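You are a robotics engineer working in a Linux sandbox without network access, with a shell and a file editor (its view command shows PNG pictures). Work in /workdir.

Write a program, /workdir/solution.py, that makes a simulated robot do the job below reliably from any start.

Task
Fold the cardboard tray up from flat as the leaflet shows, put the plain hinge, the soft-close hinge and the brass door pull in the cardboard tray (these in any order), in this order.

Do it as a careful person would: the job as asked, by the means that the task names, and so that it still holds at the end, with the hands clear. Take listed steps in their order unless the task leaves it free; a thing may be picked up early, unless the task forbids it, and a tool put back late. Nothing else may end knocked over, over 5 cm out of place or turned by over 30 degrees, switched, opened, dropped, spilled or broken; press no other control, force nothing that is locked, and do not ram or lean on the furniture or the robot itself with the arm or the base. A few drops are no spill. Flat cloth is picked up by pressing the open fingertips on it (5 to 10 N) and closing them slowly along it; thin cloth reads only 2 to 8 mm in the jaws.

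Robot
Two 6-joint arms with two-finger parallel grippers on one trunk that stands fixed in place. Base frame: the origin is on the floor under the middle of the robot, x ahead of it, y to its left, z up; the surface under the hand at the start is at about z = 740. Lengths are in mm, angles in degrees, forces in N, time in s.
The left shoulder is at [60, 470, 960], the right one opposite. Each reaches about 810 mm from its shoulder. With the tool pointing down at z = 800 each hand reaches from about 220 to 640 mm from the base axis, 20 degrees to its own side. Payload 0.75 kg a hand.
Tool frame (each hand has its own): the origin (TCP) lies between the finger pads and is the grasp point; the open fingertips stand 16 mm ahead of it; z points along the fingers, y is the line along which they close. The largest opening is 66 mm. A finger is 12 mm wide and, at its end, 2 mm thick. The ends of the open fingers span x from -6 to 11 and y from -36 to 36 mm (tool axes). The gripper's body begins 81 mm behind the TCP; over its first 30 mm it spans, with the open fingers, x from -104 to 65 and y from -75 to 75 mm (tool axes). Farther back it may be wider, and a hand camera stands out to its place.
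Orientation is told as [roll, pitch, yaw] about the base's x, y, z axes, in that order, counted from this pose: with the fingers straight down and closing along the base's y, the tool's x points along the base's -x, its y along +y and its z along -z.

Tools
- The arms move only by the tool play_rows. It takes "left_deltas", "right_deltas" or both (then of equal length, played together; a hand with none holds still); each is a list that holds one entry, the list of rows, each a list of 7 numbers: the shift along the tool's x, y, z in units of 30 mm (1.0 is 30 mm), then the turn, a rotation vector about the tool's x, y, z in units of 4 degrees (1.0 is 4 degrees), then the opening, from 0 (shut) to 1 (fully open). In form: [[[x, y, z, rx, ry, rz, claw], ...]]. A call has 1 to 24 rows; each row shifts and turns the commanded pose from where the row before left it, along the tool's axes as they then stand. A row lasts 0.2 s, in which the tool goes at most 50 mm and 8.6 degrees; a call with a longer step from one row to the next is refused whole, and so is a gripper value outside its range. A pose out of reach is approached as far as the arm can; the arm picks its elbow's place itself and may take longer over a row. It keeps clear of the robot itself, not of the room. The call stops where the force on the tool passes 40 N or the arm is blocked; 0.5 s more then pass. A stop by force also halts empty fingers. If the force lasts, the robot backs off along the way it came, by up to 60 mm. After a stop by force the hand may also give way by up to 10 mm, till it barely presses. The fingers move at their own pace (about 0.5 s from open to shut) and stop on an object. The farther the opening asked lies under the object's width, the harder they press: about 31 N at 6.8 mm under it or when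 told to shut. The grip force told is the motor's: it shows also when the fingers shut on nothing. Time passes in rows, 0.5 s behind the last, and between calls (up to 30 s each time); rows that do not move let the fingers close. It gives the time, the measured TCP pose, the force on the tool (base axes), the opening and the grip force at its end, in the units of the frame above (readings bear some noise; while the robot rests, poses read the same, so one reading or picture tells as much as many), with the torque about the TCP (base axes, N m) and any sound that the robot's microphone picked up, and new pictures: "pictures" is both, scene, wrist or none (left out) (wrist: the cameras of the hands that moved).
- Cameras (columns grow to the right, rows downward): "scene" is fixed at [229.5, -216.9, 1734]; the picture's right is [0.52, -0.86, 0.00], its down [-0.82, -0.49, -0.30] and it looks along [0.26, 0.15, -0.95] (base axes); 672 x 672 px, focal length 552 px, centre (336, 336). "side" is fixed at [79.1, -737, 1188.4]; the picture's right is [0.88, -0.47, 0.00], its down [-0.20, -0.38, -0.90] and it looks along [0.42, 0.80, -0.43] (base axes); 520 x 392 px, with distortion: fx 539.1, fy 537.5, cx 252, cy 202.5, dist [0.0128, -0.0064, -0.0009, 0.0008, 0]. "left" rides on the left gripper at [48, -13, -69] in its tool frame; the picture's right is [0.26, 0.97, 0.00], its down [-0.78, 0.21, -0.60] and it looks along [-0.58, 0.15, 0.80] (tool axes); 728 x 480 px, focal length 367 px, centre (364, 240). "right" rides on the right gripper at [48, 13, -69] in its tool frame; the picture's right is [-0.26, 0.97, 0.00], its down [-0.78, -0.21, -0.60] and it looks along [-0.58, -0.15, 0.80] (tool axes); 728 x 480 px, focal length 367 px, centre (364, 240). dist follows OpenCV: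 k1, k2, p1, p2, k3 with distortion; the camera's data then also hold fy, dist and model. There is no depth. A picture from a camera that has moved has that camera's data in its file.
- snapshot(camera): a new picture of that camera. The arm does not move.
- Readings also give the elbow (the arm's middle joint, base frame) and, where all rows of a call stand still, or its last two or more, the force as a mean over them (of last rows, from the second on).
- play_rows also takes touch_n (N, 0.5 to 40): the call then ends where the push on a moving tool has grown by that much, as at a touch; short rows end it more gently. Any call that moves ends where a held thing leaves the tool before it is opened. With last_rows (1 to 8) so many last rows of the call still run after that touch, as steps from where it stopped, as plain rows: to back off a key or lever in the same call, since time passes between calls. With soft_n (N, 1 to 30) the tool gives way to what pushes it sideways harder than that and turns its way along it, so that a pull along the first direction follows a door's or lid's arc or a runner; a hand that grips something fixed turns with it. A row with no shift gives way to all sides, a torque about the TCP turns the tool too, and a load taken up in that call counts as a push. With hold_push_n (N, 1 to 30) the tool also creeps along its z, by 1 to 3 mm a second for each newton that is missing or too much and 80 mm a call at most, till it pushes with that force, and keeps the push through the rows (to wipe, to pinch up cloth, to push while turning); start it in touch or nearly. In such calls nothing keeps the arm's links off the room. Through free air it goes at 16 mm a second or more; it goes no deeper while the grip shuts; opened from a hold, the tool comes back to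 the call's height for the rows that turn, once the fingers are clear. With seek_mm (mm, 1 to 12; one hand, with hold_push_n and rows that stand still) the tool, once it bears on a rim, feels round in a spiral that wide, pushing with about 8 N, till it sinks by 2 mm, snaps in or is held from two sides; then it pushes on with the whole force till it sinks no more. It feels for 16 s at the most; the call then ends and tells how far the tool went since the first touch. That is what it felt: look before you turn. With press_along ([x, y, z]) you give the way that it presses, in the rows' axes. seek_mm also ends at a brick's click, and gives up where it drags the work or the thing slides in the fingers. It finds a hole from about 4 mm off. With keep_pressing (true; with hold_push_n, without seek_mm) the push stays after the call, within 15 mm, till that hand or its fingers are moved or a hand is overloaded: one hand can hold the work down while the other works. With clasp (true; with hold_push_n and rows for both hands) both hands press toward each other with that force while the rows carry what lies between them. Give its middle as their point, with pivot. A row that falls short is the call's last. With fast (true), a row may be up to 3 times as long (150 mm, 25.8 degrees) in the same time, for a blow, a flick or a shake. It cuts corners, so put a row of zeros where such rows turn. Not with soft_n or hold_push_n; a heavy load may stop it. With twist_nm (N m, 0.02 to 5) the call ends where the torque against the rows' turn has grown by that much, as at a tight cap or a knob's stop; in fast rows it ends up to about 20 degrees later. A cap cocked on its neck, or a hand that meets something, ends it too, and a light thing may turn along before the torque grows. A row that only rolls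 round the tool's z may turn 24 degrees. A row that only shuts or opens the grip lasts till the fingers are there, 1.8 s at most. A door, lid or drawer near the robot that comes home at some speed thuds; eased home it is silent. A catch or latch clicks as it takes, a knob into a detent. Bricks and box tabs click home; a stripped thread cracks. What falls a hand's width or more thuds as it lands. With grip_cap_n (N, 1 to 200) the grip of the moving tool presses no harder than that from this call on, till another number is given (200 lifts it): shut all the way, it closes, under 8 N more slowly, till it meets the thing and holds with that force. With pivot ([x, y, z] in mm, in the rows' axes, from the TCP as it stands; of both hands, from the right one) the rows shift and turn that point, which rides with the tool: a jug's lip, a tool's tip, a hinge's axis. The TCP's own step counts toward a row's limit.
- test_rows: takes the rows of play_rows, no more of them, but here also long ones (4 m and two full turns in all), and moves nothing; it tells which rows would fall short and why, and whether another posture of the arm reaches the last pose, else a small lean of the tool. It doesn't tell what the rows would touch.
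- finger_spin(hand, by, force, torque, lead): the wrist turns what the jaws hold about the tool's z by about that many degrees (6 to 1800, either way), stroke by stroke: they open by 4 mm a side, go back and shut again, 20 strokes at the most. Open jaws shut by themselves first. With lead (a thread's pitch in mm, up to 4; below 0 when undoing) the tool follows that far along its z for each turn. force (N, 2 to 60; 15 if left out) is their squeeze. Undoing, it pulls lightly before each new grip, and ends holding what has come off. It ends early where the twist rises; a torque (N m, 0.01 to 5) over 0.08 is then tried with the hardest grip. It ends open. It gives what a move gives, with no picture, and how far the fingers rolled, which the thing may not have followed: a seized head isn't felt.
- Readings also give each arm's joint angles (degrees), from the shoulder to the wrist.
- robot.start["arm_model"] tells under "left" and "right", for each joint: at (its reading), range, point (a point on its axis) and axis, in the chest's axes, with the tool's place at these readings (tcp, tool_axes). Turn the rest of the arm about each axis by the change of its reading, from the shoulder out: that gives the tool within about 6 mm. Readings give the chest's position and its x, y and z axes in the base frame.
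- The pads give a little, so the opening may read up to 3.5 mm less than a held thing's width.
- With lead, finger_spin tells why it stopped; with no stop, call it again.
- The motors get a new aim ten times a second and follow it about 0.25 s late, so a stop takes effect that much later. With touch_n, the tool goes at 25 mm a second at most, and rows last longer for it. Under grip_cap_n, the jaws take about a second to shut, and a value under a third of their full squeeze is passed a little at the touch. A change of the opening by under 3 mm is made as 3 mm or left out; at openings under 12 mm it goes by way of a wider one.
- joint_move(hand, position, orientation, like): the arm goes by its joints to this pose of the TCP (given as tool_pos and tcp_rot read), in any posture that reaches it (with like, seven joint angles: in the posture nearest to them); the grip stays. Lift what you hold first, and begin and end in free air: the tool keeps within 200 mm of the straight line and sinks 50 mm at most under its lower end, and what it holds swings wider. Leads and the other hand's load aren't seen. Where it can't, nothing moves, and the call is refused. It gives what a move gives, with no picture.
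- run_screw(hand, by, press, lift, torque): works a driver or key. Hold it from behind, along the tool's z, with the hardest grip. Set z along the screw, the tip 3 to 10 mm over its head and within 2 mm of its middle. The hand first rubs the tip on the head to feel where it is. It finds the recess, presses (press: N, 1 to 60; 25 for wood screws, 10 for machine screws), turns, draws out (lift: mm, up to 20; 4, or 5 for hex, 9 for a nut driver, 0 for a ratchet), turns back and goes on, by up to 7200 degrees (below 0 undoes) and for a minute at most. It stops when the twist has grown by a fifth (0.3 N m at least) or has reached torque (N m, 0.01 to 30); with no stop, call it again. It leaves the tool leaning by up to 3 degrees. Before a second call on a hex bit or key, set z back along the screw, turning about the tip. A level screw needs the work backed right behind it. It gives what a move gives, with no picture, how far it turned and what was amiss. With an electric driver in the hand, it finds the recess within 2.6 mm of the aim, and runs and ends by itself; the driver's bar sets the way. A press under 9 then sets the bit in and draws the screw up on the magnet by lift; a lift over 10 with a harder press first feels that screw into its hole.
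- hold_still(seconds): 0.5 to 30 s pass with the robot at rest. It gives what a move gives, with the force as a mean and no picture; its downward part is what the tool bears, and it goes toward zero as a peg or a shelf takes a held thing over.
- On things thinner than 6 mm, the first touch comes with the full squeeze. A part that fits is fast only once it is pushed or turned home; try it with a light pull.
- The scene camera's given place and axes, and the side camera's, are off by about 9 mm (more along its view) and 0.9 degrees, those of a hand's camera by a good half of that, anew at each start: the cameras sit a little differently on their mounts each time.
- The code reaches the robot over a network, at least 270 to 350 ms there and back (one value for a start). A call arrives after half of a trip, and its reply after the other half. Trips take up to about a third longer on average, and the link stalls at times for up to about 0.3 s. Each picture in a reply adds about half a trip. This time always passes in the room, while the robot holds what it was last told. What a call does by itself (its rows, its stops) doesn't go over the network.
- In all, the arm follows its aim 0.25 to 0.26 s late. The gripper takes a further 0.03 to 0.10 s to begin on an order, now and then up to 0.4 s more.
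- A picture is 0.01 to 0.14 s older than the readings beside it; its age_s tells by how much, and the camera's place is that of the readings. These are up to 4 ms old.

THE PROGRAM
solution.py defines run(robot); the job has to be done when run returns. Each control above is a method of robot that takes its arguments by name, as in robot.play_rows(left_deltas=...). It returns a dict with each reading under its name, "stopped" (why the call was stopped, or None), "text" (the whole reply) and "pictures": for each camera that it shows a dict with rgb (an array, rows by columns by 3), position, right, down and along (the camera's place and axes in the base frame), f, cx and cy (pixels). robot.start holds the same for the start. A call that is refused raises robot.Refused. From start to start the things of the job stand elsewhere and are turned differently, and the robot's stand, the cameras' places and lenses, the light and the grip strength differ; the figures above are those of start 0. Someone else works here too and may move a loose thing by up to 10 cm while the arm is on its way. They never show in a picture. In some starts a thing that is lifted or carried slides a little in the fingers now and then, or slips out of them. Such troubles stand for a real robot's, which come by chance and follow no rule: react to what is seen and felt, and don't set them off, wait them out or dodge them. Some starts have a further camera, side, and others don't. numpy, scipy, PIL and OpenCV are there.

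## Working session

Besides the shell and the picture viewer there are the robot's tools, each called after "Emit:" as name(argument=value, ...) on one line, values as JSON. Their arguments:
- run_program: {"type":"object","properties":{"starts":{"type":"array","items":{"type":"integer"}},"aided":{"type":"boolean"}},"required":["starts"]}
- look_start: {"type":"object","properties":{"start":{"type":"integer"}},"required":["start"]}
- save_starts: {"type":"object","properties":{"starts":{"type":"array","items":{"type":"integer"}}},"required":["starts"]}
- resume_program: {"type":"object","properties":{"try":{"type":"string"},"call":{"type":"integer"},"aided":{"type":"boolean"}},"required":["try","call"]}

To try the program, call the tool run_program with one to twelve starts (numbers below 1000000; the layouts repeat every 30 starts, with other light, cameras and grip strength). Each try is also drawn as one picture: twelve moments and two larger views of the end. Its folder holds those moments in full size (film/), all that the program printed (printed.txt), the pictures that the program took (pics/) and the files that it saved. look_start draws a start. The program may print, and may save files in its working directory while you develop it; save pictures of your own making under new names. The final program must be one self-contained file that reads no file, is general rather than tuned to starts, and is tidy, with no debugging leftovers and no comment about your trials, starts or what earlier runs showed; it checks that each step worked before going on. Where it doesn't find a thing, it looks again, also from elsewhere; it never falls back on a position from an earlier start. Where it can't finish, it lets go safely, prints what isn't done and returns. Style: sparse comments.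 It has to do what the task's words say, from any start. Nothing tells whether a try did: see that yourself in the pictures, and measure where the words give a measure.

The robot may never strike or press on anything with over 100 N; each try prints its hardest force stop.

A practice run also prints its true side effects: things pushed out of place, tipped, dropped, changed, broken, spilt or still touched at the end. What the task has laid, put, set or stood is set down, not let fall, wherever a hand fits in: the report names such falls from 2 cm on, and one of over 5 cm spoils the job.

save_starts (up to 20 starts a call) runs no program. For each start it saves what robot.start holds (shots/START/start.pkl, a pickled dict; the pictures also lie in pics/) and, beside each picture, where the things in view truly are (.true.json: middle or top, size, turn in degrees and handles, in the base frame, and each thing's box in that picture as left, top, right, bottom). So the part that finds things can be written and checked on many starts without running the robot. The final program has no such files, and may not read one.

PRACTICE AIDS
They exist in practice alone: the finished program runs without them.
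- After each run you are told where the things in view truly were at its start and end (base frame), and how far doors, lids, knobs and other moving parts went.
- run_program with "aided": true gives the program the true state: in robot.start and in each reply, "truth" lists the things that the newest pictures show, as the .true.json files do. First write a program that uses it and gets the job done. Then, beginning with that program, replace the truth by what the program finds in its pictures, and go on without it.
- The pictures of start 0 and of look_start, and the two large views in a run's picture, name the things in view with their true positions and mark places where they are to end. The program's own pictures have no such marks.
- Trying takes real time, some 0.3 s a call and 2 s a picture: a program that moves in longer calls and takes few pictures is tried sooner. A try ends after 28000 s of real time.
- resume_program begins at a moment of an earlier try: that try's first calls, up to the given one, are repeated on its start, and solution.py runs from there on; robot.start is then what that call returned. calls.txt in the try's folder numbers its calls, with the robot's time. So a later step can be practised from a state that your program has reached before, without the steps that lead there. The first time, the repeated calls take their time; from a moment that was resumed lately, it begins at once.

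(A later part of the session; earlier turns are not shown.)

Emit:
run_program(starts=[131,128,136,146,141,144,120,121], aided=true)

```text
start 131: the program ran to its end; ended at 1190 s after 444 calls; force stops 0; side effects: none; picture: runs/068_start131/film.png
truly, at the start (base frame, mm): cardboard tray middle [435.0, 85.0, 741.0], turned 57.0 degrees; plain hinge middle [460.0, -278.0, 750.0], turned -52.0 degrees; cardboard tray inside top [432.0, 87.0, 742.0], turned 57.0 degrees; soft-close hinge middle [572.0, -342.0, 754.0], turned 76.0 degrees; brass door pull middle [294.0, 345.0, 754.0], turned 63.0 degrees; cardboard tray back wall middle [353.0, 138.0, 741.0], turned to 0.0 degrees (shut 90.0, open 0.0); cardboard tray left back ear middle [282.0, 23.0, 741.0], turned to 0.0 degrees (shut 90.0, open 0.0); cardboard tray right back ear middle [428.0, 250.0, 741.0], turned to 0.0 degrees (shut 90.0, open 0.0); cardboard tray left outer wall middle [364.0, -26.0, 741.0], turned to 0.0 degrees (shut 90.0, open 0.0); cardboard tray left wall top middle [348.0, -50.0, 741.0], turned to 0.0 degrees (shut 90.0, open 0.0); cardboard tray right outer wall middle [506.0, 196.0, 741.0], turned to 0.0 degrees (shut 90.0, open 0.0); cardboard tray left inner wall middle [333.0, -73.0, 741.0], turned to 0.0 degrees (shut 90.0, open 0.0); cardboard tray left front ear middle [442.0, -80.0, 741.0], turned to 0.0 degrees (shut 90.0, open 0.0); cardboard tray front wall middle [517.0, 33.0, 741.0], turned to 0.0 degrees (shut 90.0, open 0.0); cardboard tray right wall top middle [522.0, 220.0, 741.0], turned to 0.0 degrees (shut 90.0, open 0.0); cardboard tray right inner wall middle [537.0, 243.0, 741.0], turned to 0.0 degrees (shut 90.0, open 0.0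)
truly, at the end (base frame, mm): cardboard tray middle [402.0, -1.0, 741.0], turned 80.0 degrees; plain hinge middle [395.0, -51.0, 752.0], turned -9.0 degrees; cardboard tray inside top [398.0, 0.0, 742.0], turned 80.0 degrees; soft-close hinge middle [410.0, 48.0, 756.0], turned -12.0 degrees; brass door pull middle [405.0, 1.0, 756.0], turned -10.0 degrees
truly, parts that move: cardboard tray back wall turns from 90 (shut) to 0 (open) degrees: 0 at the start, 0 to 145.8 on the way, 89.3 at the end; cardboard tray left back ear turns from 90 (shut) to 0 (open) degrees: 0 at the start, -18.5 to 157.2 on the way, 89.6 at the end; cardboard tray right back ear turns from 90 (shut) to 0 (open) degrees: 0 at the start, -20.1 to 157.2 on the way, 89.6 at the end; cardboard tray left outer wall turns from 90 (shut) to 0 (open) degrees: 0 at the start, -0.1 to 90.5 on the way, 89.5 at the end; cardboard tray left wall top turns from 90 (shut) to 0 (open) degrees: 0 at the start, 0 to 87.6 on the way, 86.2 at the end; cardboard tray right outer wall turns from 90 (shut) to 0 (open) degrees: 0 at the start, -0.1 to 90.5 on the way, 89.5 at the end; cardboard tray left inner wall turns from 90 (shut) to 0 (open) degrees: 0 at the start, 0 to 140.7 on the way, 93 at the end; cardboard tray left front ear turns from 90 (shut) to 0 (open) degrees: 0 at the start, -13 to 156.2 on the way, 89.6 at the end
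close_end: the outer crease stands at only 33 degrees
close_end: the outer crease stands at only 30 degrees
DONE 444

start 128: the program ran to its end; ended at 953 s after 342 calls; force stops 0; side effects: none; picture: runs/068_start128/film.png
truly, at the start (base frame, mm): cardboard tray middle [438.0, 51.0, 741.0], turned -77.0 degrees; plain hinge middle [400.0, -253.0, 750.0], turned 96.0 degrees; cardboard tray inside top [442.0, 52.0, 742.0], turned -77.0 degrees; soft-close hinge middle [614.0, -283.0, 754.0], turned 128.0 degrees; brass door pull middle [404.0, 340.0, 754.0], turned 113.0 degrees; cardboard tray right front ear middle [375.0, -102.0, 741.0], turned to 0.0 degrees (shut 90.0, open 0.0); cardboard tray right wall top middle [473.0, -106.0, 741.0], turned to 0.0 degrees (shut 90.0, open 0.0); cardboard tray right inner wall middle [479.0, -133.0, 741.0], turned to 0.0 degrees (shut 90.0, open 0.0); cardboard tray right outer wall middle [467.0, -78.0, 741.0], turned to 0.0 degrees (shut 90.0, open 0.0); cardboard tray front wall middle [344.0, 30.0, 741.0], turned to 0.0 degrees (shut 90.0, open 0.0); cardboard tray left front ear middle [316.0, 162.0, 741.0], turned to 0.0 degrees (shut 90.0, open 0.0); cardboard tray left outer wall middle [409.0, 180.0, 741.0], turned to 0.0 degrees (shut 90.0, open 0.0); cardboard tray left wall top middle [403.0, 207.0, 741.0], turned to 0.0 degrees (shut 90.0, open 0.0); cardboard tray left inner wall middle [397.0, 234.0, 741.0], turned to 0.0 degrees (shut 90.0, open 0.0); cardboard tray right back ear middle [561.0, -60.0, 741.0], turned to 0.0 degrees (shut 90.0, open 0.0); cardboard tray left back ear middle [502.0, 204.0, 741.0], turned to 0.0 degrees (shut 90.0, open 0.0)
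truly, at the end (base frame, mm): cardboard tray middle [403.0, 1.0, 741.0], turned -99.0 degrees; plain hinge middle [392.0, -47.0, 752.0], turned -9.0 degrees; cardboard tray inside top [407.0, 0.0, 742.0], turned -99.0 degrees; soft-close hinge middle [408.0, 50.0, 756.0], turned 170.0 degrees; brass door pull middle [402.0, 3.0, 756.0], turned 171.0 degrees
truly, parts that move: cardboard tray right front ear turns from 90 (shut) to 0 (open) degrees: 0 at the start, -24.2 to 157.3 on the way, 89.6 at the end; cardboard tray right wall top turns from 90 (shut) to 0 (open) degrees: 0 at the start, -0.1 to 88.5 on the way, 87.1 at the end; cardboard tray right inner wall turns from 90 (shut) to 0 (open) degrees: 0 at the start, 0 to 132.2 on the way, 92.1 at the end; cardboard tray right outer wall turns from 90 (shut) to 0 (open) degrees: 0 at the start, -0.1 to 90.5 on the way, 89.5 at the end; cardboard tray front wall turns from 90 (shut) to 0 (open) degrees: 0 at the start, 0 to 147.7 on the way, 89.3 at the end; cardboard tray left front ear turns from 90 (shut) to 0 (open) degrees: 0 at the start, -24.8 to 156.9 on the way, 89.6 at the end; cardboard tray left outer wall turns from 90 (shut) to 0 (open) degrees: 0 at the start, -0.1 to 90.6 on the way, 89.5 at the end; cardboard tray left wall top turns from 90 (shut) to 0 (open) degrees: 0 at the start, -0.2 to 88.5 on the way, 86.8 at the end
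raise_wall: the wall crease stands at only 71 degrees
DONE 342

start 136: the program ran to its end; ended at 1538 s after 546 calls; force stops 0; side effects: none; picture: runs/068_start136/film.png
truly, at the start (base frame, mm): cardboard tray middle [499.0, 50.0, 741.0], turned 70.0 degrees; plain hinge middle [457.0, -346.0, 750.0], turned -137.0 degrees; cardboard tray inside top [495.0, 52.0, 742.0], turned 70.0 degrees; soft-close hinge middle [634.0, -267.0, 754.0], turned -138.0 degrees; brass door pull middle [406.0, 280.0, 754.0], turned -169.0 degrees; cardboard tray back wall middle [408.0, 84.0, 741.0], turned to 0.0 degrees (shut 90.0, open 0.0); cardboard tray left inner wall middle [433.0, -126.0, 741.0], turned to 0.0 degrees (shut 90.0, open 0.0); cardboard tray left back ear middle [362.0, -43.0, 741.0], turned to 0.0 degrees (shut 90.0, open 0.0); cardboard tray left wall top middle [442.0, -100.0, 741.0], turned to 0.0 degrees (shut 90.0, open 0.0); cardboard tray right back ear middle [456.0, 211.0, 741.0], turned to 0.0 degrees (shut 90.0, open 0.0); cardboard tray left outer wall middle [452.0, -73.0, 741.0], turned to 0.0 degrees (shut 90.0, open 0.0); cardboard tray left front ear middle [541.0, -110.0, 741.0], turned to 0.0 degrees (shut 90.0, open 0.0); cardboard tray right outer wall middle [545.0, 174.0, 741.0], turned to 0.0 degrees (shut 90.0, open 0.0); cardboard tray right wall top middle [555.0, 201.0, 741.0], turned to 0.0 degrees (shut 90.0, open 0.0); cardboard tray right inner wall middle [565.0, 227.0, 741.0], turned to 0.0 degrees (shut 90.0, open 0.0); cardboard tray front wall middle [590.0, 16.0, 741.0], turned to 0.0 degrees (shut 90.0, open 0.0)
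truly, at the end (base frame, mm): cardboard tray middle [401.0, -3.0, 741.0], turned 83.0 degrees; plain hinge middle [451.0, -393.0, 750.0], turned -137.0 degrees; cardboard tray inside top [397.0, -3.0, 742.0], turned 83.0 degrees; soft-close hinge middle [634.0, -267.0, 754.0], turned -138.0 degrees; brass door pull middle [415.0, 348.0, 754.0], turned -170.0 degrees; cardboard tray left inner wall middle [377.0, -190.0, 742.0], turned to 0.4 degrees (shut 90.0, open 0.0); cardboard tray left wall top middle [381.0, -162.0, 741.0], turned to 0.7 degrees (shut 90.0, open 0.0)
truly, parts that move: cardboard tray back wall turns from 90 (shut) to 0 (open) degrees: 0 at the start, 0 to 148 on the way, 87.2 at the end; cardboard tray left inner wall turns from 90 (shut) to 0 (open) degrees: 0 at the start, 0 to 0.6 on the way, 0.4 at the end; cardboard tray left back ear turns from 90 (shut) to 0 (open) degrees: 0 at the start, -25.1 to 157 on the way, 91.3 at the end; cardboard tray left wall top turns from 90 (shut) to 0 (open) degrees: 0 at the start, 0 to 0.9 on the way, 0.7 at the end; cardboard tray right back ear turns from 90 (shut) to 0 (open) degrees: 0 at the start, -25.6 to 157.8 on the way, 91.7 at the end; cardboard tray left outer wall turns from 90 (shut) to 0 (open) degrees: 0 at the start, -0.1 to 1.6 on the way, -0 at the end; cardboard tray left front ear turns from 90 (shut) to 0 (open) degrees: 0 at the start, -16.2 to 47.5 on the way, -1.9 at the end; cardboard tray right outer wall turns from 90 (shut) to 0 (open) degrees: 0 at the start, -0.1 to 0.4 on the way, -0 at the end
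fold_ears: the ear crease stands at only -1 degrees
fold_ears: the fingers missed the card
GIVEUP fold_ears does not succeed

start 146: the program ran to its end; ended at 8596 s after 3163 calls; force stops 1, the hardest at 40 N; side effects: none; picture: runs/068_start146/film.png
truly, at the start (base frame, mm): cardboard tray middle [368.0, -124.0, 741.0], turned 100.0 degrees; plain hinge middle [417.0, -429.0, 750.0], turned 133.0 degrees; cardboard tray inside top [364.0, -125.0, 742.0], turned 100.0 degrees; soft-close hinge middle [616.0, -349.0, 754.0], turned 18.0 degrees; brass door pull middle [561.0, 311.0, 754.0], turned 139.0 degrees; cardboard tray right outer wall middle [346.0, 6.0, 741.0], turned to 0.0 degrees (shut 90.0, open 0.0); cardboard tray right wall top middle [341.0, 34.0, 741.0], turned to 0.0 degrees (shut 90.0, open 0.0); cardboard tray left back ear middle [296.0, -273.0, 741.0], turned to 0.0 degrees (shut 90.0, open 0.0); cardboard tray right inner wall middle [337.0, 61.0, 741.0], turned to 0.0 degrees (shut 90.0, open 0.0); cardboard tray left inner wall middle [399.0, -310.0, 741.0], turned to 0.0 degrees (shut 90.0, open 0.0); cardboard tray left wall top middle [394.0, -282.0, 741.0], turned to 0.0 degrees (shut 90.0, open 0.0); cardboard tray left outer wall middle [390.0, -254.0, 741.0], turned to 0.0 degrees (shut 90.0, open 0.0); cardboard tray right front ear middle [440.0, 25.0, 741.0], turned to 0.0 degrees (shut 90.0, open 0.0); cardboard tray right back ear middle [251.0, -7.0, 741.0], turned to 0.0 degrees (shut 90.0, open 0.0); cardboard tray front wall middle [464.0, -108.0, 741.0], turned to 0.0 degrees (shut 90.0, open 0.0); cardboard tray back wall middle [272.0, -140.0, 741.0], turned to 0.0 degrees (shut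 90.0, open 0.0)
truly, at the end (base frame, mm): cardboard tray middle [393.0, 11.0, 741.0], turned 72.0 degrees; plain hinge middle [397.0, -350.0, 750.0], turned 171.0 degrees; cardboard tray inside top [389.0, 12.0, 742.0], turned 72.0 degrees; soft-close hinge middle [419.0, 351.0, 754.0], turned -11.0 degrees; brass door pull middle [459.0, 430.0, 754.0], turned 169.0 degrees; cardboard tray left inner wall middle [355.0, -108.0, 798.0], turned to 44.7 degrees (shut 90.0, open 0.0); cardboard tray left front ear middle [399.0, -100.0, 766.0], turned to 88.3 degrees (shut 90.0, open 0.0); cardboard tray left back ear middle [323.0, -76.0, 766.0], turned to 88.9 degrees (shut 90.0, open 0.0); cardboard tray left wall top middle [349.0, -126.0, 778.0], turned to 49.4 degrees (shut 90.0, open 0.0); cardboard tray left outer wall middle [355.0, -108.0, 759.0], turned to 42.3 degrees (shut 90.0, open 0.0); cardboard tray front wall middle [461.0, -10.0, 767.0], turned to 89.0 degrees (shut 90.0, open 0.0); cardboard tray back wall middle [325.0, 33.0, 767.0], turned to 89.1 degrees (shut 90.0, open 0.0); cardboard tray right wall top middle [424.0, 110.0, 793.0], turned to 88.8 degrees (shut 90.0, open 0.0); cardboard tray right inner wall middle [423.0, 107.0, 768.0], turned to 90.4 degrees (shut 90.0, open 0.0); cardboard tray right outer wall middle [425.0, 112.0, 767.0], turned to 89.5 degrees (shut 90.0, open 0.0); cardboard tray right front ear middle [462.0, 98.0, 766.0], turned to 89.6 degrees (shut 90.0, open 0.0)
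truly, parts that move: cardboard tray right outer wall turns from 90 (shut) to 0 (open) degrees: 0 at the start, -0.2 to 92.2 on the way, 89.5 at the end; cardboard tray right wall top turns from 90 (shut) to 0 (open) degrees: 0 at the start, -0.1 to 102.1 on the way, 88.8 at the end; cardboard tray left back ear turns from 90 (shut) to 0 (open) degrees: 0 at the start, -14.9 to 157.5 on the way, 88.9 at the end; cardboard tray right inner wall turns from 90 (shut) to 0 (open) degrees: 0 at the start, 0 to 104.3 on the way, 90.4 at the end; cardboard tray left inner wall turns from 90 (shut) to 0 (open) degrees: 0 at the start, 0 to 86.4 on the way, 44.7 at the end; cardboard tray left wall top turns from 90 (shut) to 0 (open) degrees: 0 at the start, -0.1 to 99.9 on the way, 49.4 at the end; cardboard tray left outer wall turns from 90 (shut) to 0 (open) degrees: 0 at the start, -0.1 to 90.7 on the way, 42.3 at the end; cardboard tray right front ear turns from 90 (shut) to 0 (open) degrees: 0 at the start, -9 to 153.1 on the way, 89.6 at the end
close_end: the outer crease stands at only 50 degrees
close_end: the outer crease stands at only 51 degrees
close_end: the outer crease stands at only 53 degrees
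close_end: the outer crease stands at only 49 degrees
close_end: the outer crease stands at only 48 degrees
make_room: the tray does not slide into place
close_end: the outer crease stands at only 50 degrees
  STOP 1610 stopped in row 5 (right hand): the force on the tool passed its limit at 40 N (the readings are fr
close_end: stopped in row 5 (right hand): the force on the tool passed its limit at 40 N (the readings are fro
fold_ears: the fingers missed the card
make_room: the tray does not slide into place
make_room: the scene camera does not show the tray
GIVEUP make_room does not succeed

start 141: the program ran to its end; ended at 968 s after 348 calls; force stops 0; side effects: none; picture: runs/068_start141/film.png
truly, at the start (base frame, mm): cardboard tray middle [496.0, 96.0, 741.0], turned -119.0 degrees; plain hinge middle [406.0, -265.0, 750.0], turned -105.0 degrees; cardboard tray inside top [499.0, 94.0, 742.0], turned -119.0 degrees; soft-close hinge middle [649.0, -162.0, 754.0], turned 89.0 degrees; brass door pull middle [368.0, 345.0, 754.0], turned -32.0 degrees; cardboard tray front wall middle [411.0, 143.0, 741.0], turned to 0.0 degrees (shut 90.0, open 0.0); cardboard tray left front ear middle [478.0, 260.0, 741.0], turned to 0.0 degrees (shut 90.0, open 0.0); cardboard tray right front ear middle [347.0, 24.0, 741.0], turned to 0.0 degrees (shut 90.0, open 0.0); cardboard tray right inner wall middle [405.0, -69.0, 741.0], turned to 0.0 degrees (shut 90.0, open 0.0); cardboard tray left outer wall middle [560.0, 211.0, 741.0], turned to 0.0 degrees (shut 90.0, open 0.0); cardboard tray right wall top middle [418.0, -45.0, 741.0], turned to 0.0 degrees (shut 90.0, open 0.0); cardboard tray left wall top middle [573.0, 236.0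, 741.0], turned to 0.0 degrees (shut 90.0, open 0.0); cardboard tray right outer wall middle [432.0, -20.0, 741.0], turned to 0.0 degrees (shut 90.0, open 0.0); cardboard tray left inner wall middle [587.0, 260.0, 741.0], turned to 0.0 degrees (shut 90.0, open 0.0); cardboard tray back wall middle [581.0, 49.0, 741.0], turned to -0.0 degrees (shut 90.0, open 0.0); cardboard tray right back ear middle [514.0, -69.0, 741.0], turned to 0.0 degrees (shut 90.0, open 0.0)
truly, at the end (base frame, mm): cardboard tray middle [406.0, 6.0, 741.0], turned -102.0 degrees; plain hinge middle [393.0, -41.0, 752.0], turned 168.0 degrees; cardboard tray inside top [410.0, 5.0, 742.0], turned -102.0 degrees; soft-close hinge middle [409.0, 54.0, 756.0], turned -12.0 degrees; brass door pull middle [407.0, 10.0, 756.0], turned -12.0 degrees
truly, parts that move: cardboard tray front wall turns from 90 (shut) to 0 (open) degrees: 0 at the start, 0 to 147.4 on the way, 89.3 at the end; cardboard tray left front ear turns from 90 (shut) to 0 (open) degrees: 0 at the start, -24.3 to 158 on the way, 89.6 at the end; cardboard tray right front ear turns from 90 (shut) to 0 (open) degrees: 0 at the start, -23.5 to 157.7 on the way, 89.6 at the end; cardboard tray right inner wall turns from 90 (shut) to 0 (open) degrees: 0 at the start, 0 to 140.8 on the way, 92.7 at the end; cardboard tray left outer wall turns from 90 (shut) to 0 (open) degrees: 0 at the start, -0.1 to 90.5 on the way, 89.5 at the end; cardboard tray right wall top turns from 90 (shut) to 0 (open) degrees: 0 at the start, -0.2 to 87.9 on the way, 86.5 at the end; cardboard tray left wall top turns from 90 (shut) to 0 (open) degrees: 0 at the start, -0.1 to 91.3 on the way, 89.6 at the end; cardboard tray right outer wall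 turns from 90 (shut) to 0 (open) degrees: 0 at the start, -0.1 to 90.5 on the way, 89.5 at the end
DONE 348

start 144: the program ran to its end; ended at 1009 s after 373 calls; force stops 1, the hardest at 41 N; side effects: none; picture: runs/068_start144/film.png
truly, at the start (base frame, mm): cardboard tray middle [489.0, -72.0, 741.0], turned -92.0 degrees; plain hinge middle [467.0, -331.0, 750.0], turned 129.0 degrees; cardboard tray inside top [493.0, -73.0, 742.0], turned -92.0 degrees; soft-close hinge middle [722.0, -201.0, 754.0], turned 41.0 degrees; brass door pull middle [439.0, 322.0, 754.0], turned -58.0 degrees; cardboard tray right front ear middle [389.0, -204.0, 741.0], turned to 0.0 degrees (shut 90.0, open 0.0); cardboard tray right outer wall middle [484.0, -204.0, 741.0], turned to 0.0 degrees (shut 90.0, open 0.0); cardboard tray right wall top middle [483.0, -233.0, 741.0], turned to 0.0 degrees (shut 90.0, open 0.0); cardboard tray right inner wall middle [482.0, -260.0, 741.0], turned to 0.0 degrees (shut 90.0, open 0.0); cardboard tray left front ear middle [399.0, 66.0, 741.0], turned to 0.0 degrees (shut 90.0, open 0.0); cardboard tray front wall middle [392.0, -69.0, 741.0], turned to 0.0 degrees (shut 90.0, open 0.0); cardboard tray right back ear middle [580.0, -211.0, 741.0], turned to 0.0 degrees (shut 90.0, open 0.0); cardboard tray left outer wall middle [495.0, 59.0, 741.0], turned to 0.0 degrees (shut 90.0, open 0.0); cardboard tray left wall top middle [496.0, 88.0, 741.0], turned to 0.0 degrees (shut 90.0, open 0.0); cardboard tray left inner wall middle [497.0, 116.0, 741.0], turned to 0.0 degrees (shut 90.0, open 0.0); cardboard tray back wall middle [587.0, -76.0, 741.0], turned to 0.0 degrees (shut 90.0, open 0.0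)
truly, at the end (base frame, mm): cardboard tray middle [406.0, 0.0, 741.0], turned -98.0 degrees; plain hinge middle [398.0, -52.0, 752.0], turned 171.0 degrees; cardboard tray inside top [409.0, 0.0, 742.0], turned -98.0 degrees; soft-close hinge middle [418.0, 50.0, 756.0], turned -9.0 degrees; brass door pull middle [409.0, 3.0, 756.0], turned -7.0 degrees
truly, parts that move: cardboard tray right front ear turns from 90 (shut) to 0 (open) degrees: 0 at the start, -26.5 to 156.9 on the way, 89.6 at the end; cardboard tray right outer wall turns from 90 (shut) to 0 (open) degrees: 0 at the start, -0.1 to 90.5 on the way, 89.5 at the end; cardboard tray right wall top turns from 90 (shut) to 0 (open) degrees: 0 at the start, -0.1 to 87.8 on the way, 86.4 at the end; cardboard tray right inner wall turns from 90 (shut) to 0 (open) degrees: 0 at the start, 0 to 140.6 on the way, 92.8 at the end; cardboard tray left front ear turns from 90 (shut) to 0 (open) degrees: 0 at the start, -26.9 to 156.7 on the way, 89.6 at the end; cardboard tray front wall turns from 90 (shut) to 0 (open) degrees: 0 at the start, 0 to 148.4 on the way, 89.3 at the end; cardboard tray right back ear turns from 90 (shut) to 0 (open) degrees: 0 at the start, -12.4 to 156 on the way, 89.6 at the end; cardboard tray left outer wall turns from 90 (shut) to 0 (open) degrees: 0 at the start, -0.1 to 90.5 on the way, 89.5 at the end
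  STOP 92 stopped in row 4 (left hand): the force on the tool passed its limit at 41 N (the readings are from 
start_wall: stopped in row 4 (left hand): the force on the tool passed its limit at 41 N (the readings are fro
DONE 373

start 120: the program ran to its end; ended at 2242 s after 901 calls; force stops 0; side effects: none; picture: runs/068_start120/film.png
truly, at the start (base frame, mm): cardboard tray middle [416.0, -23.0, 741.0], turned -103.0 degrees; plain hinge middle [403.0, -289.0, 750.0], turned 65.0 degrees; cardboard tray inside top [420.0, -24.0, 742.0], turned -103.0 degrees; soft-close hinge middle [571.0, -290.0, 754.0], turned -138.0 degrees; brass door pull middle [528.0, 352.0, 754.0], turned 22.0 degrees; cardboard tray right inner wall middle [372.0, -206.0, 741.0], turned to 0.0 degrees (shut 90.0, open 0.0); cardboard tray right wall top middle [379.0, -179.0, 741.0], turned to 0.0 degrees (shut 90.0, open 0.0); cardboard tray right outer wall middle [385.0, -151.0, 741.0], turned to 0.0 degrees (shut 90.0, open 0.0); cardboard tray right front ear middle [291.0, -132.0, 741.0], turned to 0.0 degrees (shut 90.0, open 0.0); cardboard tray right back ear middle [477.0, -176.0, 741.0], turned to 0.0 degrees (shut 90.0, open 0.0); cardboard tray front wall middle [321.0, 0.0, 741.0], turned to 0.0 degrees (shut 90.0, open 0.0); cardboard tray back wall middle [510.0, -45.0, 741.0], turned to -0.0 degrees (shut 90.0, open 0.0); cardboard tray left front ear middle [354.0, 131.0, 741.0], turned to 0.0 degrees (shut 90.0, open 0.0); cardboard tray left outer wall middle [447.0, 106.0, 741.0], turned to 0.0 degrees (shut 90.0, open 0.0); cardboard tray left wall top middle [453.0, 133.0, 741.0], turned to 0.0 degrees (shut 90.0, open 0.0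); cardboard tray left inner wall middle [460.0, 160.0, 741.0], turned to 0.0 degrees (shut 90.0, open 0.0)
truly, at the end (base frame, mm): cardboard tray middle [406.0, -21.0, 741.0], turned -98.0 degrees; plain hinge middle [384.0, -354.0, 750.0], turned -7.0 degrees; cardboard tray inside top [410.0, -22.0, 742.0], turned -98.0 degrees; soft-close hinge middle [419.0, 35.0, 756.0], turned 172.0 degrees; brass door pull middle [407.0, -16.0, 756.0], turned -7.0 degrees
truly, parts that move: cardboard tray right inner wall turns from 90 (shut) to 0 (open) degrees: 0 at the start, 0 to 133.5 on the way, 93.9 at the end; cardboard tray right wall top turns from 90 (shut) to 0 (open) degrees: 0 at the start, -0.1 to 88.3 on the way, 85.3 at the end; cardboard tray right outer wall turns from 90 (shut) to 0 (open) degrees: 0 at the start, -0.1 to 90.5 on the way, 89.5 at the end; cardboard tray right front ear turns from 90 (shut) to 0 (open) degrees: 0 at the start, -26.2 to 156.9 on the way, 89.6 at the end; cardboard tray right back ear turns from 90 (shut) to 0 (open) degrees: 0 at the start, -10.2 to 155.9 on the way, 89.6 at the end; cardboard tray front wall turns from 90 (shut) to 0 (open) degrees: 0 at the start, 0 to 148.4 on the way, 88.3 at the end; cardboard tray back wall turns from 90 (shut) to 0 (open) degrees: -0 at the start, -0 to 141.9 on the way, 87.6 at the end; cardboard tray left front ear turns from 90 (shut) to 0 (open) degrees: 0 at the start, -26.6 to 158.1 on the way, 89 at the end
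make_room: the fingers hold nothing
close_end: the outer crease stands at only 51 degrees
close_end: the inner wall did not go down
GIVEUP pack does not succeed

start 121: the program ran to its end; ended at 966 s after 364 calls; force stops 0; side effects: none; picture: runs/068_start121/film.png
truly, at the start (base frame, mm): cardboard tray middle [416.0, 42.0, 741.0], turned -79.0 degrees; plain hinge middle [298.0, -306.0, 750.0], turned 155.0 degrees; cardboard tray inside top [420.0, 42.0, 742.0], turned -79.0 degrees; soft-close hinge middle [452.0, -349.0, 754.0], turned -64.0 degrees; brass door pull middle [434.0, 341.0, 754.0], turned 94.0 degrees; cardboard tray front wall middle [320.0, 23.0, 741.0], turned to 0.0 degrees (shut 90.0, open 0.0); cardboard tray left front ear middle [296.0, 156.0, 741.0], turned to 0.0 degrees (shut 90.0, open 0.0); cardboard tray left outer wall middle [390.0, 171.0, 741.0], turned to 0.0 degrees (shut 90.0, open 0.0); cardboard tray left wall top middle [384.0, 199.0, 741.0], turned to 0.0 degrees (shut 90.0, open 0.0); cardboard tray left inner wall middle [379.0, 226.0, 741.0], turned to 0.0 degrees (shut 90.0, open 0.0); cardboard tray back wall middle [511.0, 61.0, 741.0], turned to 0.0 degrees (shut 90.0, open 0.0); cardboard tray left back ear middle [483.0, 193.0, 741.0], turned to 0.0 degrees (shut 90.0, open 0.0); cardboard tray right front ear middle [348.0, -109.0, 741.0], turned to 0.0 degrees (shut 90.0, open 0.0); cardboard tray right outer wall middle [441.0, -88.0, 741.0], turned to 0.0 degrees (shut 90.0, open 0.0); cardboard tray right inner wall middle [452.0, -143.0, 741.0], turned to 0.0 degrees (shut 90.0, open 0.0); cardboard tray right wall top middle [447.0, -116.0, 741.0], turned to 0.0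 degrees (shut 90.0, open 0.0)
truly, at the end (base frame, mm): cardboard tray middle [393.0, 2.0, 741.0], turned -100.0 degrees; plain hinge middle [384.0, -42.0, 752.0], turned 170.0 degrees; cardboard tray inside top [397.0, 2.0, 742.0], turned -100.0 degrees; soft-close hinge middle [403.0, 56.0, 756.0], turned -11.0 degrees; brass door pull middle [396.0, 3.0, 756.0], turned 169.0 degrees
truly, parts that move: cardboard tray front wall turns from 90 (shut) to 0 (open) degrees: 0 at the start, -0.1 to 147.8 on the way, 89.3 at the end; cardboard tray left front ear turns from 90 (shut) to 0 (open) degrees: 0 at the start, -25.1 to 158 on the way, 89.6 at the end; cardboard tray left outer wall turns from 90 (shut) to 0 (open) degrees: 0 at the start, -0.1 to 90.5 on the way, 89.5 at the end; cardboard tray left wall top turns from 90 (shut) to 0 (open) degrees: 0 at the start, -0.1 to 96.4 on the way, 94.6 at the end; cardboard tray left inner wall turns from 90 (shut) to 0 (open) degrees: 0 at the start, 0 to 138.9 on the way, 84.6 at the end; cardboard tray back wall turns from 90 (shut) to 0 (open) degrees: 0 at the start, 0 to 141.4 on the way, 89.3 at the end; cardboard tray left back ear turns from 90 (shut) to 0 (open) degrees: 0 at the start, -7.5 to 155.7 on the way, 89.6 at the end; cardboard tray right front ear turns from 90 (shut) to 0 (open) degrees: 0 at the start, -24.7 to 157.5 on the way, 89.6 at the end
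DONE 364
```

```bash
cd /workdir/runs; grep -v "left the tool\|^  >" 068_start136/log.txt | cut -c1-170 | head -70
```

```text
locate 2 s1.00 [480.4  34.2] -20.9 e[-18.6 -15.8]
locate 39 s1.00 [480.4  34.2] -20.8 e[-18.6 -15.8]
== m39 calibrate() True
locate 41 s1.00 [501.2  50.5] -20.2 e[2.2 0.5]
  stock 41 p(408,280,-170)e(2,0,-1)z14 h(460,-346,-136)e(3,0,1)z10 h(638,-266,-138)e(4,1,0)z14
  seen 43 0.88 p(412,282,-170)e(6,2,-1)z14
  take 47 [-2.6  0.6 10.9] w 11.2 32.2 lean 0
  held 48 brass [ 4.8 -0.2 -3.6] tilt 0 w 11.2
locate 53 s1.00 [501.2  50.6] -20.2 e[2.2 0.6]
  stock 53 p(418,348,-170)e(3,0,0)z14 h(460,-346,-136)e(3,0,1)z10 h(638,-266,-138)e(4,1,0)z14
  seen 55 0.77 h(462,-344,-136)e(5,2,1)z10
  take 58 [-0.2  1.7  7.1] w 16.0 33.6 lean 0
  held 59 plain [ 7.   3.2 -4.2] tilt 1 w 16.0
locate 64 s1.00 [501.1  50.5] -20.2 e[2.1 0.5]
  stock 64 p(416,348,-170)e(1,0,0)z14 h(456,-392,-136)e(5,1,1)z10 h(638,-266,-138)e(4,1,0)z14
locate 72 s0.90 [402.7  -0.9] -8.5 e[2.7 0.1]
  stock 72 p(418,348,-170)e(3,0,0)z14 h(456,-392,-136)e(5,1,1)z10 h(638,-266,-138)e(4,1,0)z14
== m72 make_room() True
look+1 74 s0.97 [-0.7 -1.   0.7] 0.6 
look+1 77 s0.98 [-0.5 -1.1  1. ] 0.5 
look+1 85 s0.99 [-3.6 -0.3  0.7] -0.2 e-+11/0
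look+1 93 s0.98 [-1.9  0.1  0.9] 0.1 w-28/0 w+0/27 e-+20/0
look+1 97 s0.99 [-2.1  0.1  0.7] 0.1 w-21/0 w+0/20 e-+6/0
== m99 start_wall(-1, 1) True
look-1 101 s0.98 [-3.6 -0.2  0.4] 0.2 w-20/0 w+0/20 e+-0/7
look-1 104 s0.95 [-3.9 -0.2  0.5] 0.2 w-20/0 w+0/20 e+-0/7
look-1 112 s0.95 [-4.6 -1.   0.3] 0.4 w-20/0 w+0/20 e+-19/7
look-1 123 s0.97 [-3.  -0.8  1.1] -0.3 w-21/28 w+27/21 e+-21/7
look-1 127 s0.94 [-2.8 -2.9 -0. ] 0.0 w-21/20 w+21/21 e+-7/7
== m129 start_wall(1, -1) True
look+1 131 s0.97 [-2.4 -0.8  0.9] 0.0 w-21/20 w+21/21 e-+6/8
look+1 134 s0.93 [-2.9  0.   1. ] 0.1 w-20/20 w+21/21 e-+6/8
look+1 139 s0.76 [-2.1 -0.5  0.8] 0.5 w-86/20 w+21/88 e-+7/8 e++0/-10
== m141 raise_wall(-1, 1) True
look-1 143 s0.86 [-4.2 -0.3  0.1] 0.4 w-86/21 w+21/88 e+-7/-4
look-1 146 s0.88 [-4.4 -0.2  0.1] 0.4 w-86/21 w+22/88 e+-6/-4
look-1 151 s0.89 [-4.6 -0.4  1. ] 0.5 w-86/85 w+83/88 e+--3/-4
== m153 raise_wall(1, -1) True
look+1 155 s0.81 [-0.  -0.9  0.7] 0.5 w-87/85 w+83/88 e-+9/-2 e++0/-10
look+1 158 s0.81 [-0.2 -1.3  0.7] 0.4 w-87/85 w+83/88 e-+9/-2 e++0/-10
look+1 168 s0.77 [-2.5 -0.6  0.4] -0.2 w-87/85 w+84/87 e-+93/-2 e++0/-10
look+1 177 s0.81 [-2.3 -0.3  0.8] 0.1 w-87/86 w+84/87 e-+93/-2 e++93/-10
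== m179 fold_ears(1,) True
look-1 181 s0.90 [-4.  -0.7  0.2] 0.2 w-86/86 w+84/88 e--0/92 e+--3/94
look-1 184 s0.90 [-4.3 -0.7  0.4] 0.1 w-86/86 w+84/88 e--0/92 e+--3/94
look-1 194 s0.91 [-3.9 -0.8  0.8] -0.0 w-86/86 w+84/88 e---1/92 e+--3/94
fold_ears: the ear crease stands at only -1 degrees
== m195 fold_ears(-1,) False
locate 197 s0.92 [399.9  10.2] -11.0 e[2.9 0.2]
look+1 199 s0.81 [-2.  -0.9 -0.3] -0.2 w-87/85 w+84/88 e-+93/-2 e++93/93
look-1 201 s0.84 [-2.9 -0.1  0.2] 0.2 w-87/85 w+84/88 e--6/92 e+--3/93
== m201 look_over() True
locate 203 s0.93 [399.9  10.3] -11.0 e[2.9 0.3]
  stock 203 p(416,348,-170)e(1,0,0)z14 h(456,-392,-136)e(5,1,1)z10 h(638,-266,-138)e(4,1,0)z14
locate 211 s0.99 [408.2   3.9] -6.3 e[ 3.2 -0.1]
  stock 211 p(416,348,-170)e(1,0,0)z14 h(456,-392,-136)e(5,1,1)z10 h(638,-266,-138)e(4,1,0)z14
== m211 make_room() True
look-1 213 s0.90 [-5.3 -0.  -0.1] 0.8 w-87/85 w+83/88 e--9/92 e+--3/93
look-1 216 s0.94 [-5.5 -0.   0.1] 0.7 w-86/85 w+83/88 e--10/92 e+--3/93
fold_ears: the fingers missed the card
== m221 fold_ears(-1,) False
locate 223 s0.99 [409.3  13.7] -6.3 e[ 3.3 -0.3]
look+1 225 s0.83 [-0.8 -0.1 -0.5] 0.6 w-78/85 w+84/88 e-+93/-2 e++93/93
look-1 227 s0.91 [-4.9  0.4 -0.1] 0.8 w-87/85 w+83/88 e--10/92 e+--3/93
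== m227 look_over() True
locate 229 s0.98 [409.2  13.6] -6.4 e[ 3.2 -0.4]
  stock 229 p(416,348,-170)e(1,0,0)z14 h(456,-392,-136)e(5,1,1)z10 h(638,-266,-138)e(4,1,0)z14
locate 237 s0.98 [404.2  -2.7] -6.8 e[3.2 0.3]
  stock 237 p(418,348,-170)e(3,0,0)z14 h(456,-392,-136)e(5,1,1)z10 h(638,-266,-138)e(4,1,0)z14
== m237 make_room() True
```

```bash
cd /workdir/runs; grep -v "left the tool" 068_start146/log.txt | cut -c1-170 | head -130
```

```text
locate 3 s0.87 [ 353.9 -123.8] 9.2 e[-14.1   0.2]
locate 39 s0.85 [ 354.  -123.8] 9.2 e[-14.    0.2]
== m39 calibrate() True
locate 41 s0.85 [ 369.  -124.3] 9.2 e[ 1.  -0.3]
  stock 41 p(564,310,-42)e(3,-1,-1)z14 h(416,-430,132)e(-1,-1,-1)z10 h(616,-352,16)e(0,-3,-2)z14
locate 50 s1.00 [404.   -1.8] -7.1 e[ 2.  -0.8]
  stock 50 p(564,310,-42)e(3,-1,-1)z14 h(416,-430,132)e(-1,-1,-1)z10 h(616,-352,16)e(0,-3,-2)z14
== m50 make_room() True
look+1 52 s0.99 [-1.9  0.3  0.8] -0.1 
look+1 55 s0.99 [-2.   0.1  0.9] -0.1 
look+1 63 s0.99 [-2.2 -0.   1. ] 0.1 e-+19/0
look+1 71 s1.00 [-1.9  0.7  0.5] -0.0 w-29/0 w+0/28 e-+20/0
look+1 75 s0.99 [-1.3  0.4  0.9] 0.0 w-22/0 w+0/21 e-+7/0
== m77 start_wall(-1, 1) True
look-1 79 s1.00 [-1.3 -0.2  0.3] -0.0 w-21/0 w+0/21 e+-0/8
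look-1 82 s0.99 [-1.5 -0.2  0.5] -0.0 w-21/0 w+0/21 e+-0/8
look-1 90 s0.98 [0.4 0.1 0.9] -0.8 w-21/0 w+0/21 e+-16/8
look-1 101 s1.00 [-3.5  0.2  0.5] -0.2 w-21/28 w+27/21 e+-20/8
look-1 105 s0.99 [-2.7 -0.6  0.3] 0.0 w-21/20 w+20/21 e+-6/8
== m107 start_wall(1, -1) True
look+1 109 s0.98 [-3.  -0.4  1. ] -0.7 w-21/20 w+20/21 e-+7/7
look+1 112 s0.97 [-4.3 -0.4  1.1] -0.7 w-21/20 w+21/21 e-+7/7
look+1 117 s0.97 [-2.7 -0.7  1.2] -0.3 w-84/20 w+21/86 e-+7/7
== m119 raise_wall(-1, 1) True
look-1 121 s0.86 [-0.8 -0.2  0.2] -0.4 w-84/20 w+20/86 e+-6/-2
look-1 124 s0.91 [-1.  -0.3  0.4] -0.4 w-84/20 w+20/86 e+-6/-2
look-1 129 s0.92 [ 0.1 -0.   0.6] -0.8 w-84/84 w+82/86 e+--2/-2
== m131 raise_wall(1, -1) True
look+1 133 s0.95 [-3.  -0.   0.8] -0.7 w-84/84 w+82/86 e-+7/-2
look+1 136 s0.94 [-3.  -0.4  0.7] -0.7 w-84/84 w+82/86 e-+7/-2
look+1 146 s0.94 [-2.8 -0.   0.7] -0.3 w-85/84 w+82/87 e-+93/-2
look+1 155 s0.97 [-3.4  0.   0.4] -0.9 w-84/84 w+83/87 e-+93/-2 e++93/-1
== m157 fold_ears(1,) True
look-1 159 s0.92 [-1.8 -0.5 -0.2] 0.1 w-84/84 w+83/86 e--0/91 e+--3/94
look-1 162 s0.92 [-2.  -0.4  0.1] 0.0 w-84/84 w+83/86 e--0/91 e+--3/94
look-1 172 s0.96 [-2.3 -0.1  0.6] -0.1 w-84/84 w+83/88 e--93/91 e+--2/94
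look-1 181 s0.96 [-1.6 -0.6 -0.2] -0.2 w-84/85 w+84/88 e--93/91 e+-93/94
== m183 fold_ears(-1,) True
look+1 185 s0.96 [-1.7 -0.4  0.5] 0.1 w-85/85 w+84/86 e-+93/92 e++93/93
look+1 188 s0.99 [-1.6 -0.2  0.3] 0.1 w-84/85 w+84/86 e-+93/92 e++93/93
look+1 196 s0.98 [-1.  -0.5 -0. ] 0.1 w-84/85 w+84/86 e-+93/92 e++92/93 i+14/0
look+1 203 s0.94 [-0.4  2.5  0. ] 0.1 w-84/85 w+82/86 e-+93/92 e++92/93 o+46/0 t+8/1 i+64/0
look+1 233 s0.94 [-2.6 -0.4  0. ] -0.7 w-87/85 w+82/86 e-+93/92 e++93/93 o+50/0 t+28/1 i+67/0
close_end: the outer crease stands at only 50 degrees
== m234 close_end(1,) False
locate 236 s0.98 [398.1  -3.5] -8.7 e[ 2.1 -0.5]
look+1 238 s0.93 [-2.  -0.8 -0.1] -0.8 w-87/85 w+82/86 e-+93/92 e++93/93 o+50/0 t+28/1 i+66/0
look-1 240 s0.97 [ 0.9  1.5 -0.5] -0.8 w-84/85 w+84/86 e--93/89 e+-93/89 o--0/50 t--1/58 i-1/36
== m240 look_over() True
locate 242 s0.98 [398.3  -3.6] -8.6 e[ 2.3 -0.6]
  stock 242 p(564,310,-42)e(3,-1,-1)z14 h(416,-430,132)e(-1,-1,-1)z10 h(616,-352,16)e(0,-3,-2)z14
== m242 make_room() True
look+1 244 s0.90 [-2.  -0.4 -0.4] -0.8 w-87/85 w+82/86 e-+93/92 e++93/93 o+50/0 t+28/1 i+66/0
look+1 247 s0.98 [-2.8  0.3 -0.1] -0.7 w-87/85 w+82/86 e-+93/92 e++93/93 o+49/0 t+28/1 i+66/0
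look+1 278 s0.92 [ 0.7  0.8 -0.4] -0.0 w-88/85 w+81/86 e-+93/92 e++93/93 o+50/0 t+25/1 i+71/0
close_end: the outer crease stands at only 50 degrees
== m279 close_end(1,) False
locate 281 s0.99 [405.2   4.2] -7.8 e[ 1.2 -0.8]
look+1 283 s0.91 [ 1.2 -1.1 -0.4] -0.1 w-88/85 w+82/86 e-+93/92 e++93/93 o+51/0 t+26/1 i+71/0
look-1 285 s0.96 [-1.8  0.   0. ] -0.0 w-84/85 w+83/86 e--93/88 e+-93/89 o-0/51 t--2/58 i-1/41
== m285 look_over() True
locate 287 s0.99 [405.7   4.7] -7.8 e[ 1.7 -0.3]
  stock 287 p(564,310,-42)e(3,-1,-1)z14 h(416,-430,132)e(-1,-1,-1)z10 h(616,-352,16)e(0,-3,-2)z14
== m287 make_room() True
look+1 289 s0.92 [ 0.9 -1.4 -0.2] 0.1 w-87/85 w+82/86 e-+93/92 e++93/93 o+52/0 t+27/1 i+71/0
look+1 292 s0.97 [ 0.4 -0.8 -0.2] 0.1 w-86/85 w+82/86 e-+93/92 e++93/93 o+51/0 t+27/1 i+71/0
look+1 323 s0.91 [-3.5  0.6 -0. ] -0.9 w-87/85 w+82/86 e-+93/92 e++93/93 o+51/0 i+30/0
close_end: the outer crease stands at only 51 degrees
== m324 close_end(1,) False
locate 326 s0.76 [413.6  15. ] -6.7 e[ 1.6 -1. ]
look+1 328 s0.92 [-0.9 -1.  -0.3] -0.8 w-87/85 w+82/86 e-+93/92 e++93/93 o+51/0 t+34/1 i+71/0
look-1 330 s0.94 [ 0.6  0.3 -1.1] -0.8 w-85/85 w+84/86 e--93/88 e+-93/89 o--0/51 t--2/58 i-3/46
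== m330 look_over() True
locate 332 s0.98 [414.3  15.8] -6.8 e[ 2.3 -0.2]
  stock 332 p(564,310,-42)e(3,-1,-1)z14 h(416,-430,132)e(-1,-1,-1)z10 h(616,-352,16)e(0,-3,-2)z14
locate 340 s0.98 [405.1   0.6] -7.5 e[2.1 0.6]
  stock 340 p(564,310,-42)e(3,-1,-1)z14 h(416,-430,132)e(-1,-1,-1)z10 h(616,-352,16)e(0,-3,-2)z14
== m340 make_room() True
look+1 342 s0.92 [-1.9 -0.5 -0.2] -0.7 w-87/84 w+82/86 e-+93/92 e++93/93 o+50/0 t+32/1 i+69/0
look+1 345 s1.00 [-2.2 -0.2 -0. ] -0.6 w-87/84 w+82/86 e-+93/92 e++93/93 o+50/0 t+32/1 i+69/0
look+1 376 s0.92 [-0.6 -1.8 -0.3] -0.2 w-87/85 w+82/86 e-+93/91 e++93/92 o+53/0 t+32/1 i+71/0
close_end: the outer crease stands at only 53 degrees
== m377 close_end(1,) False
locate 379 s0.96 [408.2   7.9] -6.9 e[2.2 0.9]
look+1 381 s0.91 [-0.5 -0.6 -0.5] -0.1 w-87/85 w+82/86 e-+93/91 e++94/92 o+51/0 t+31/1 i+71/0
look-1 383 s0.94 [-2.2 -0.3 -0.2] -0.0 w-84/85 w+83/86 e--93/88 e+-93/90 o-0/52 t--4/58 i-3/46
== m383 look_over() True
locate 385 s0.97 [408.3   7.1] -6.9 e[2.3 0.1]
  stock 385 p(564,310,-42)e(3,-1,-1)z14 h(416,-430,132)e(-1,-1,-1)z10 h(616,-352,16)e(0,-3,-2)z14
== m385 make_room() True
look+1 387 s0.92 [-0.2 -1.  -0.2] -0.1 w-87/85 w+82/86 e-+93/91 e++94/92 o+52/0 t+32/1 i+71/0
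look+1 390 s0.99 [-0.6 -0.2 -0.1] 0.0 w-85/85 w+82/86 e-+93/91 e++94/92 o+51/0 t+32/1 i+71/0
look+1 421 s0.99 [-1.1 -0.5 -0.1] 0.1 w-85/85 w+84/86 e-+93/91 e++94/92 o+89/0 t+16/1 i+66/0
== m421 close_end(1,) True
look-1 423 s0.89 [-2.1  0.1  2.1] 0.1 w-82/85 w+81/86 e--93/90 e+-94/90 o-3/89 t--6/82 i-2/89
look-1 426 s1.00 [-2.1  0.  -0.4] -0.0 w-84/85 w+84/86 e--93/90 e+-94/90 o-0/89 t--6/82 i-5/89
look-1 434 s0.98 [-1.8  0.1 -0.5] -0.0 w-84/85 w+84/86 e--93/89 e+-94/89 o--1/86 t-2/69 i-14/66
look-1 441 s0.93 [-0.8 -2.7  0.1] -0.2 w-84/85 w+83/86 e--93/89 e+-94/89 o-46/86 t-9/69 i-64/66
look-1 471 s0.90 [-1.5 -3.   0.2] -0.0 w-84/85 w+83/86 e--93/88 e+-94/89 o-49/51 t-29/58 i-70/52
close_end: the outer crease stands at only 49 degrees
== m472 close_end(-1,) False
locate 474 s0.70 [411.1  10.6] -10.0 e[2.1 2.6]
look+1 476 s0.96 [-0.7 -1.5 -0.6] 0.1 w-85/85 w+84/86 e-+78/88 e++94/89 o+51/51 t+43/56 i+75/41
look-1 478 s0.89 [-0.1  1.1 -0.6] -0.0 w-86/85 w+81/86 e--93/88 e+-94/89 o-52/51 t-27/58 i-69/52
== m478 look_over() True
locate 480 s0.98 [410.6   9.1] -10.1 e[1.6 1.1]
  stock 480 p(564,310,-42)e(3,-1,-1)z14 h(416,-430,132)e(-1,-1,-1)z10 h(616,-352,16)e(0,-3,-2)z14
locate 488 s0.97 [397.5  -9.2] -9.9 e[1.5 0.8]
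  stock 488 p(564,310,-42)e(3,-1,-1)z14 h(416,-430,132)e(-1,-1,-1)z10 h(616,-352,16)e(0,-3,-2)z14
locate 496 s0.93 [404.6   1.5] -10.2 e[1.6 1.5]
  stock 496 p(564,310,-42)e(3,-1,-1)z14 h(416,-430,132)e(-1,-1,-1)z10 h(616,-352,16)e(0,-3,-2)z14
== m496 make_room() True
look+1 498 s0.95 [-1.5 -0.3 -0.6] -0.1 w-85/84 w+84/86 e-+75/88 e++94/89 o+48/49 t+42/56 i+75/41
look+1 501 s1.00 [-1.  -0.3  0. ] -0.1 w-85/84 w+82/86 e-+74/88 e++94/89 o+48/49 t+40/56 i+72/41
look+1 532 s0.94 [-1.6 -1.6 -1.3] 0.0 w-85/85 w+85/86 e-+81/88 e++94/89 o+91/49 t+22/56 i+68/41
== m532 close_end(1,) True
look-1 534 s0.92 [-0.8  2.5  1. ] -0.1 w-84/85 w+81/86 e--93/90 e+-94/90 o-52/89 t-27/81 i-68/90
look-1 537 s0.98 [-1.  -0.7 -0.1] -0.1 w-85/85 w+83/86 e--93/90 e+-94/90 o-48/89 t-28/80 i-69/91
look-1 568 s0.92 [-0.3 -4.5 -0.1] -0.7 w-83/85 w+83/86 e--93/88 e+-94/88 o-48/51 t-29/58 i-70/54
close_end: the outer crease stands at only 48 degrees
== m569 close_end(-1,) False
locate 571 s0.64 [408.3  -6.5] -12.7 e[2.3 2.5]
look+1 573 s0.96 [-2.7 -1.6 -0.1] -0.5 w-84/85 w+83/86 e-+78/89 e++77/89 o+51/52 t+42/56 i+74/41
look-1 575 s0.89 [ 0.7 -0.4  0.1] -0.7 w-84/85 w+82/86 e--93/88 e+-94/88 o-51/51 t-29/58 i-70/54
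== m575 look_over() True
locate 577 s0.99 [407.8  -7.9] -12.7 e[1.8 1.1]
  stock 577 p(564,310,-42)e(3,-1,-1)z14 h(416,-430,132)e(-1,-1,-1)z10 h(616,-352,16)e(0,-3,-2)z14
locate 585 s0.99 [404.    5.8] -13.0 e[2.  0.8]
  stock 585 p(564,310,-42)e(3,-1,-1)z14 h(416,-430,132)e(-1,-1,-1)z10 h(616,-352,16)e(0,-3,-2)z14
locate 593 s0.90 [400.2  -0.9] -12.8 e[2.2 2.1]
```

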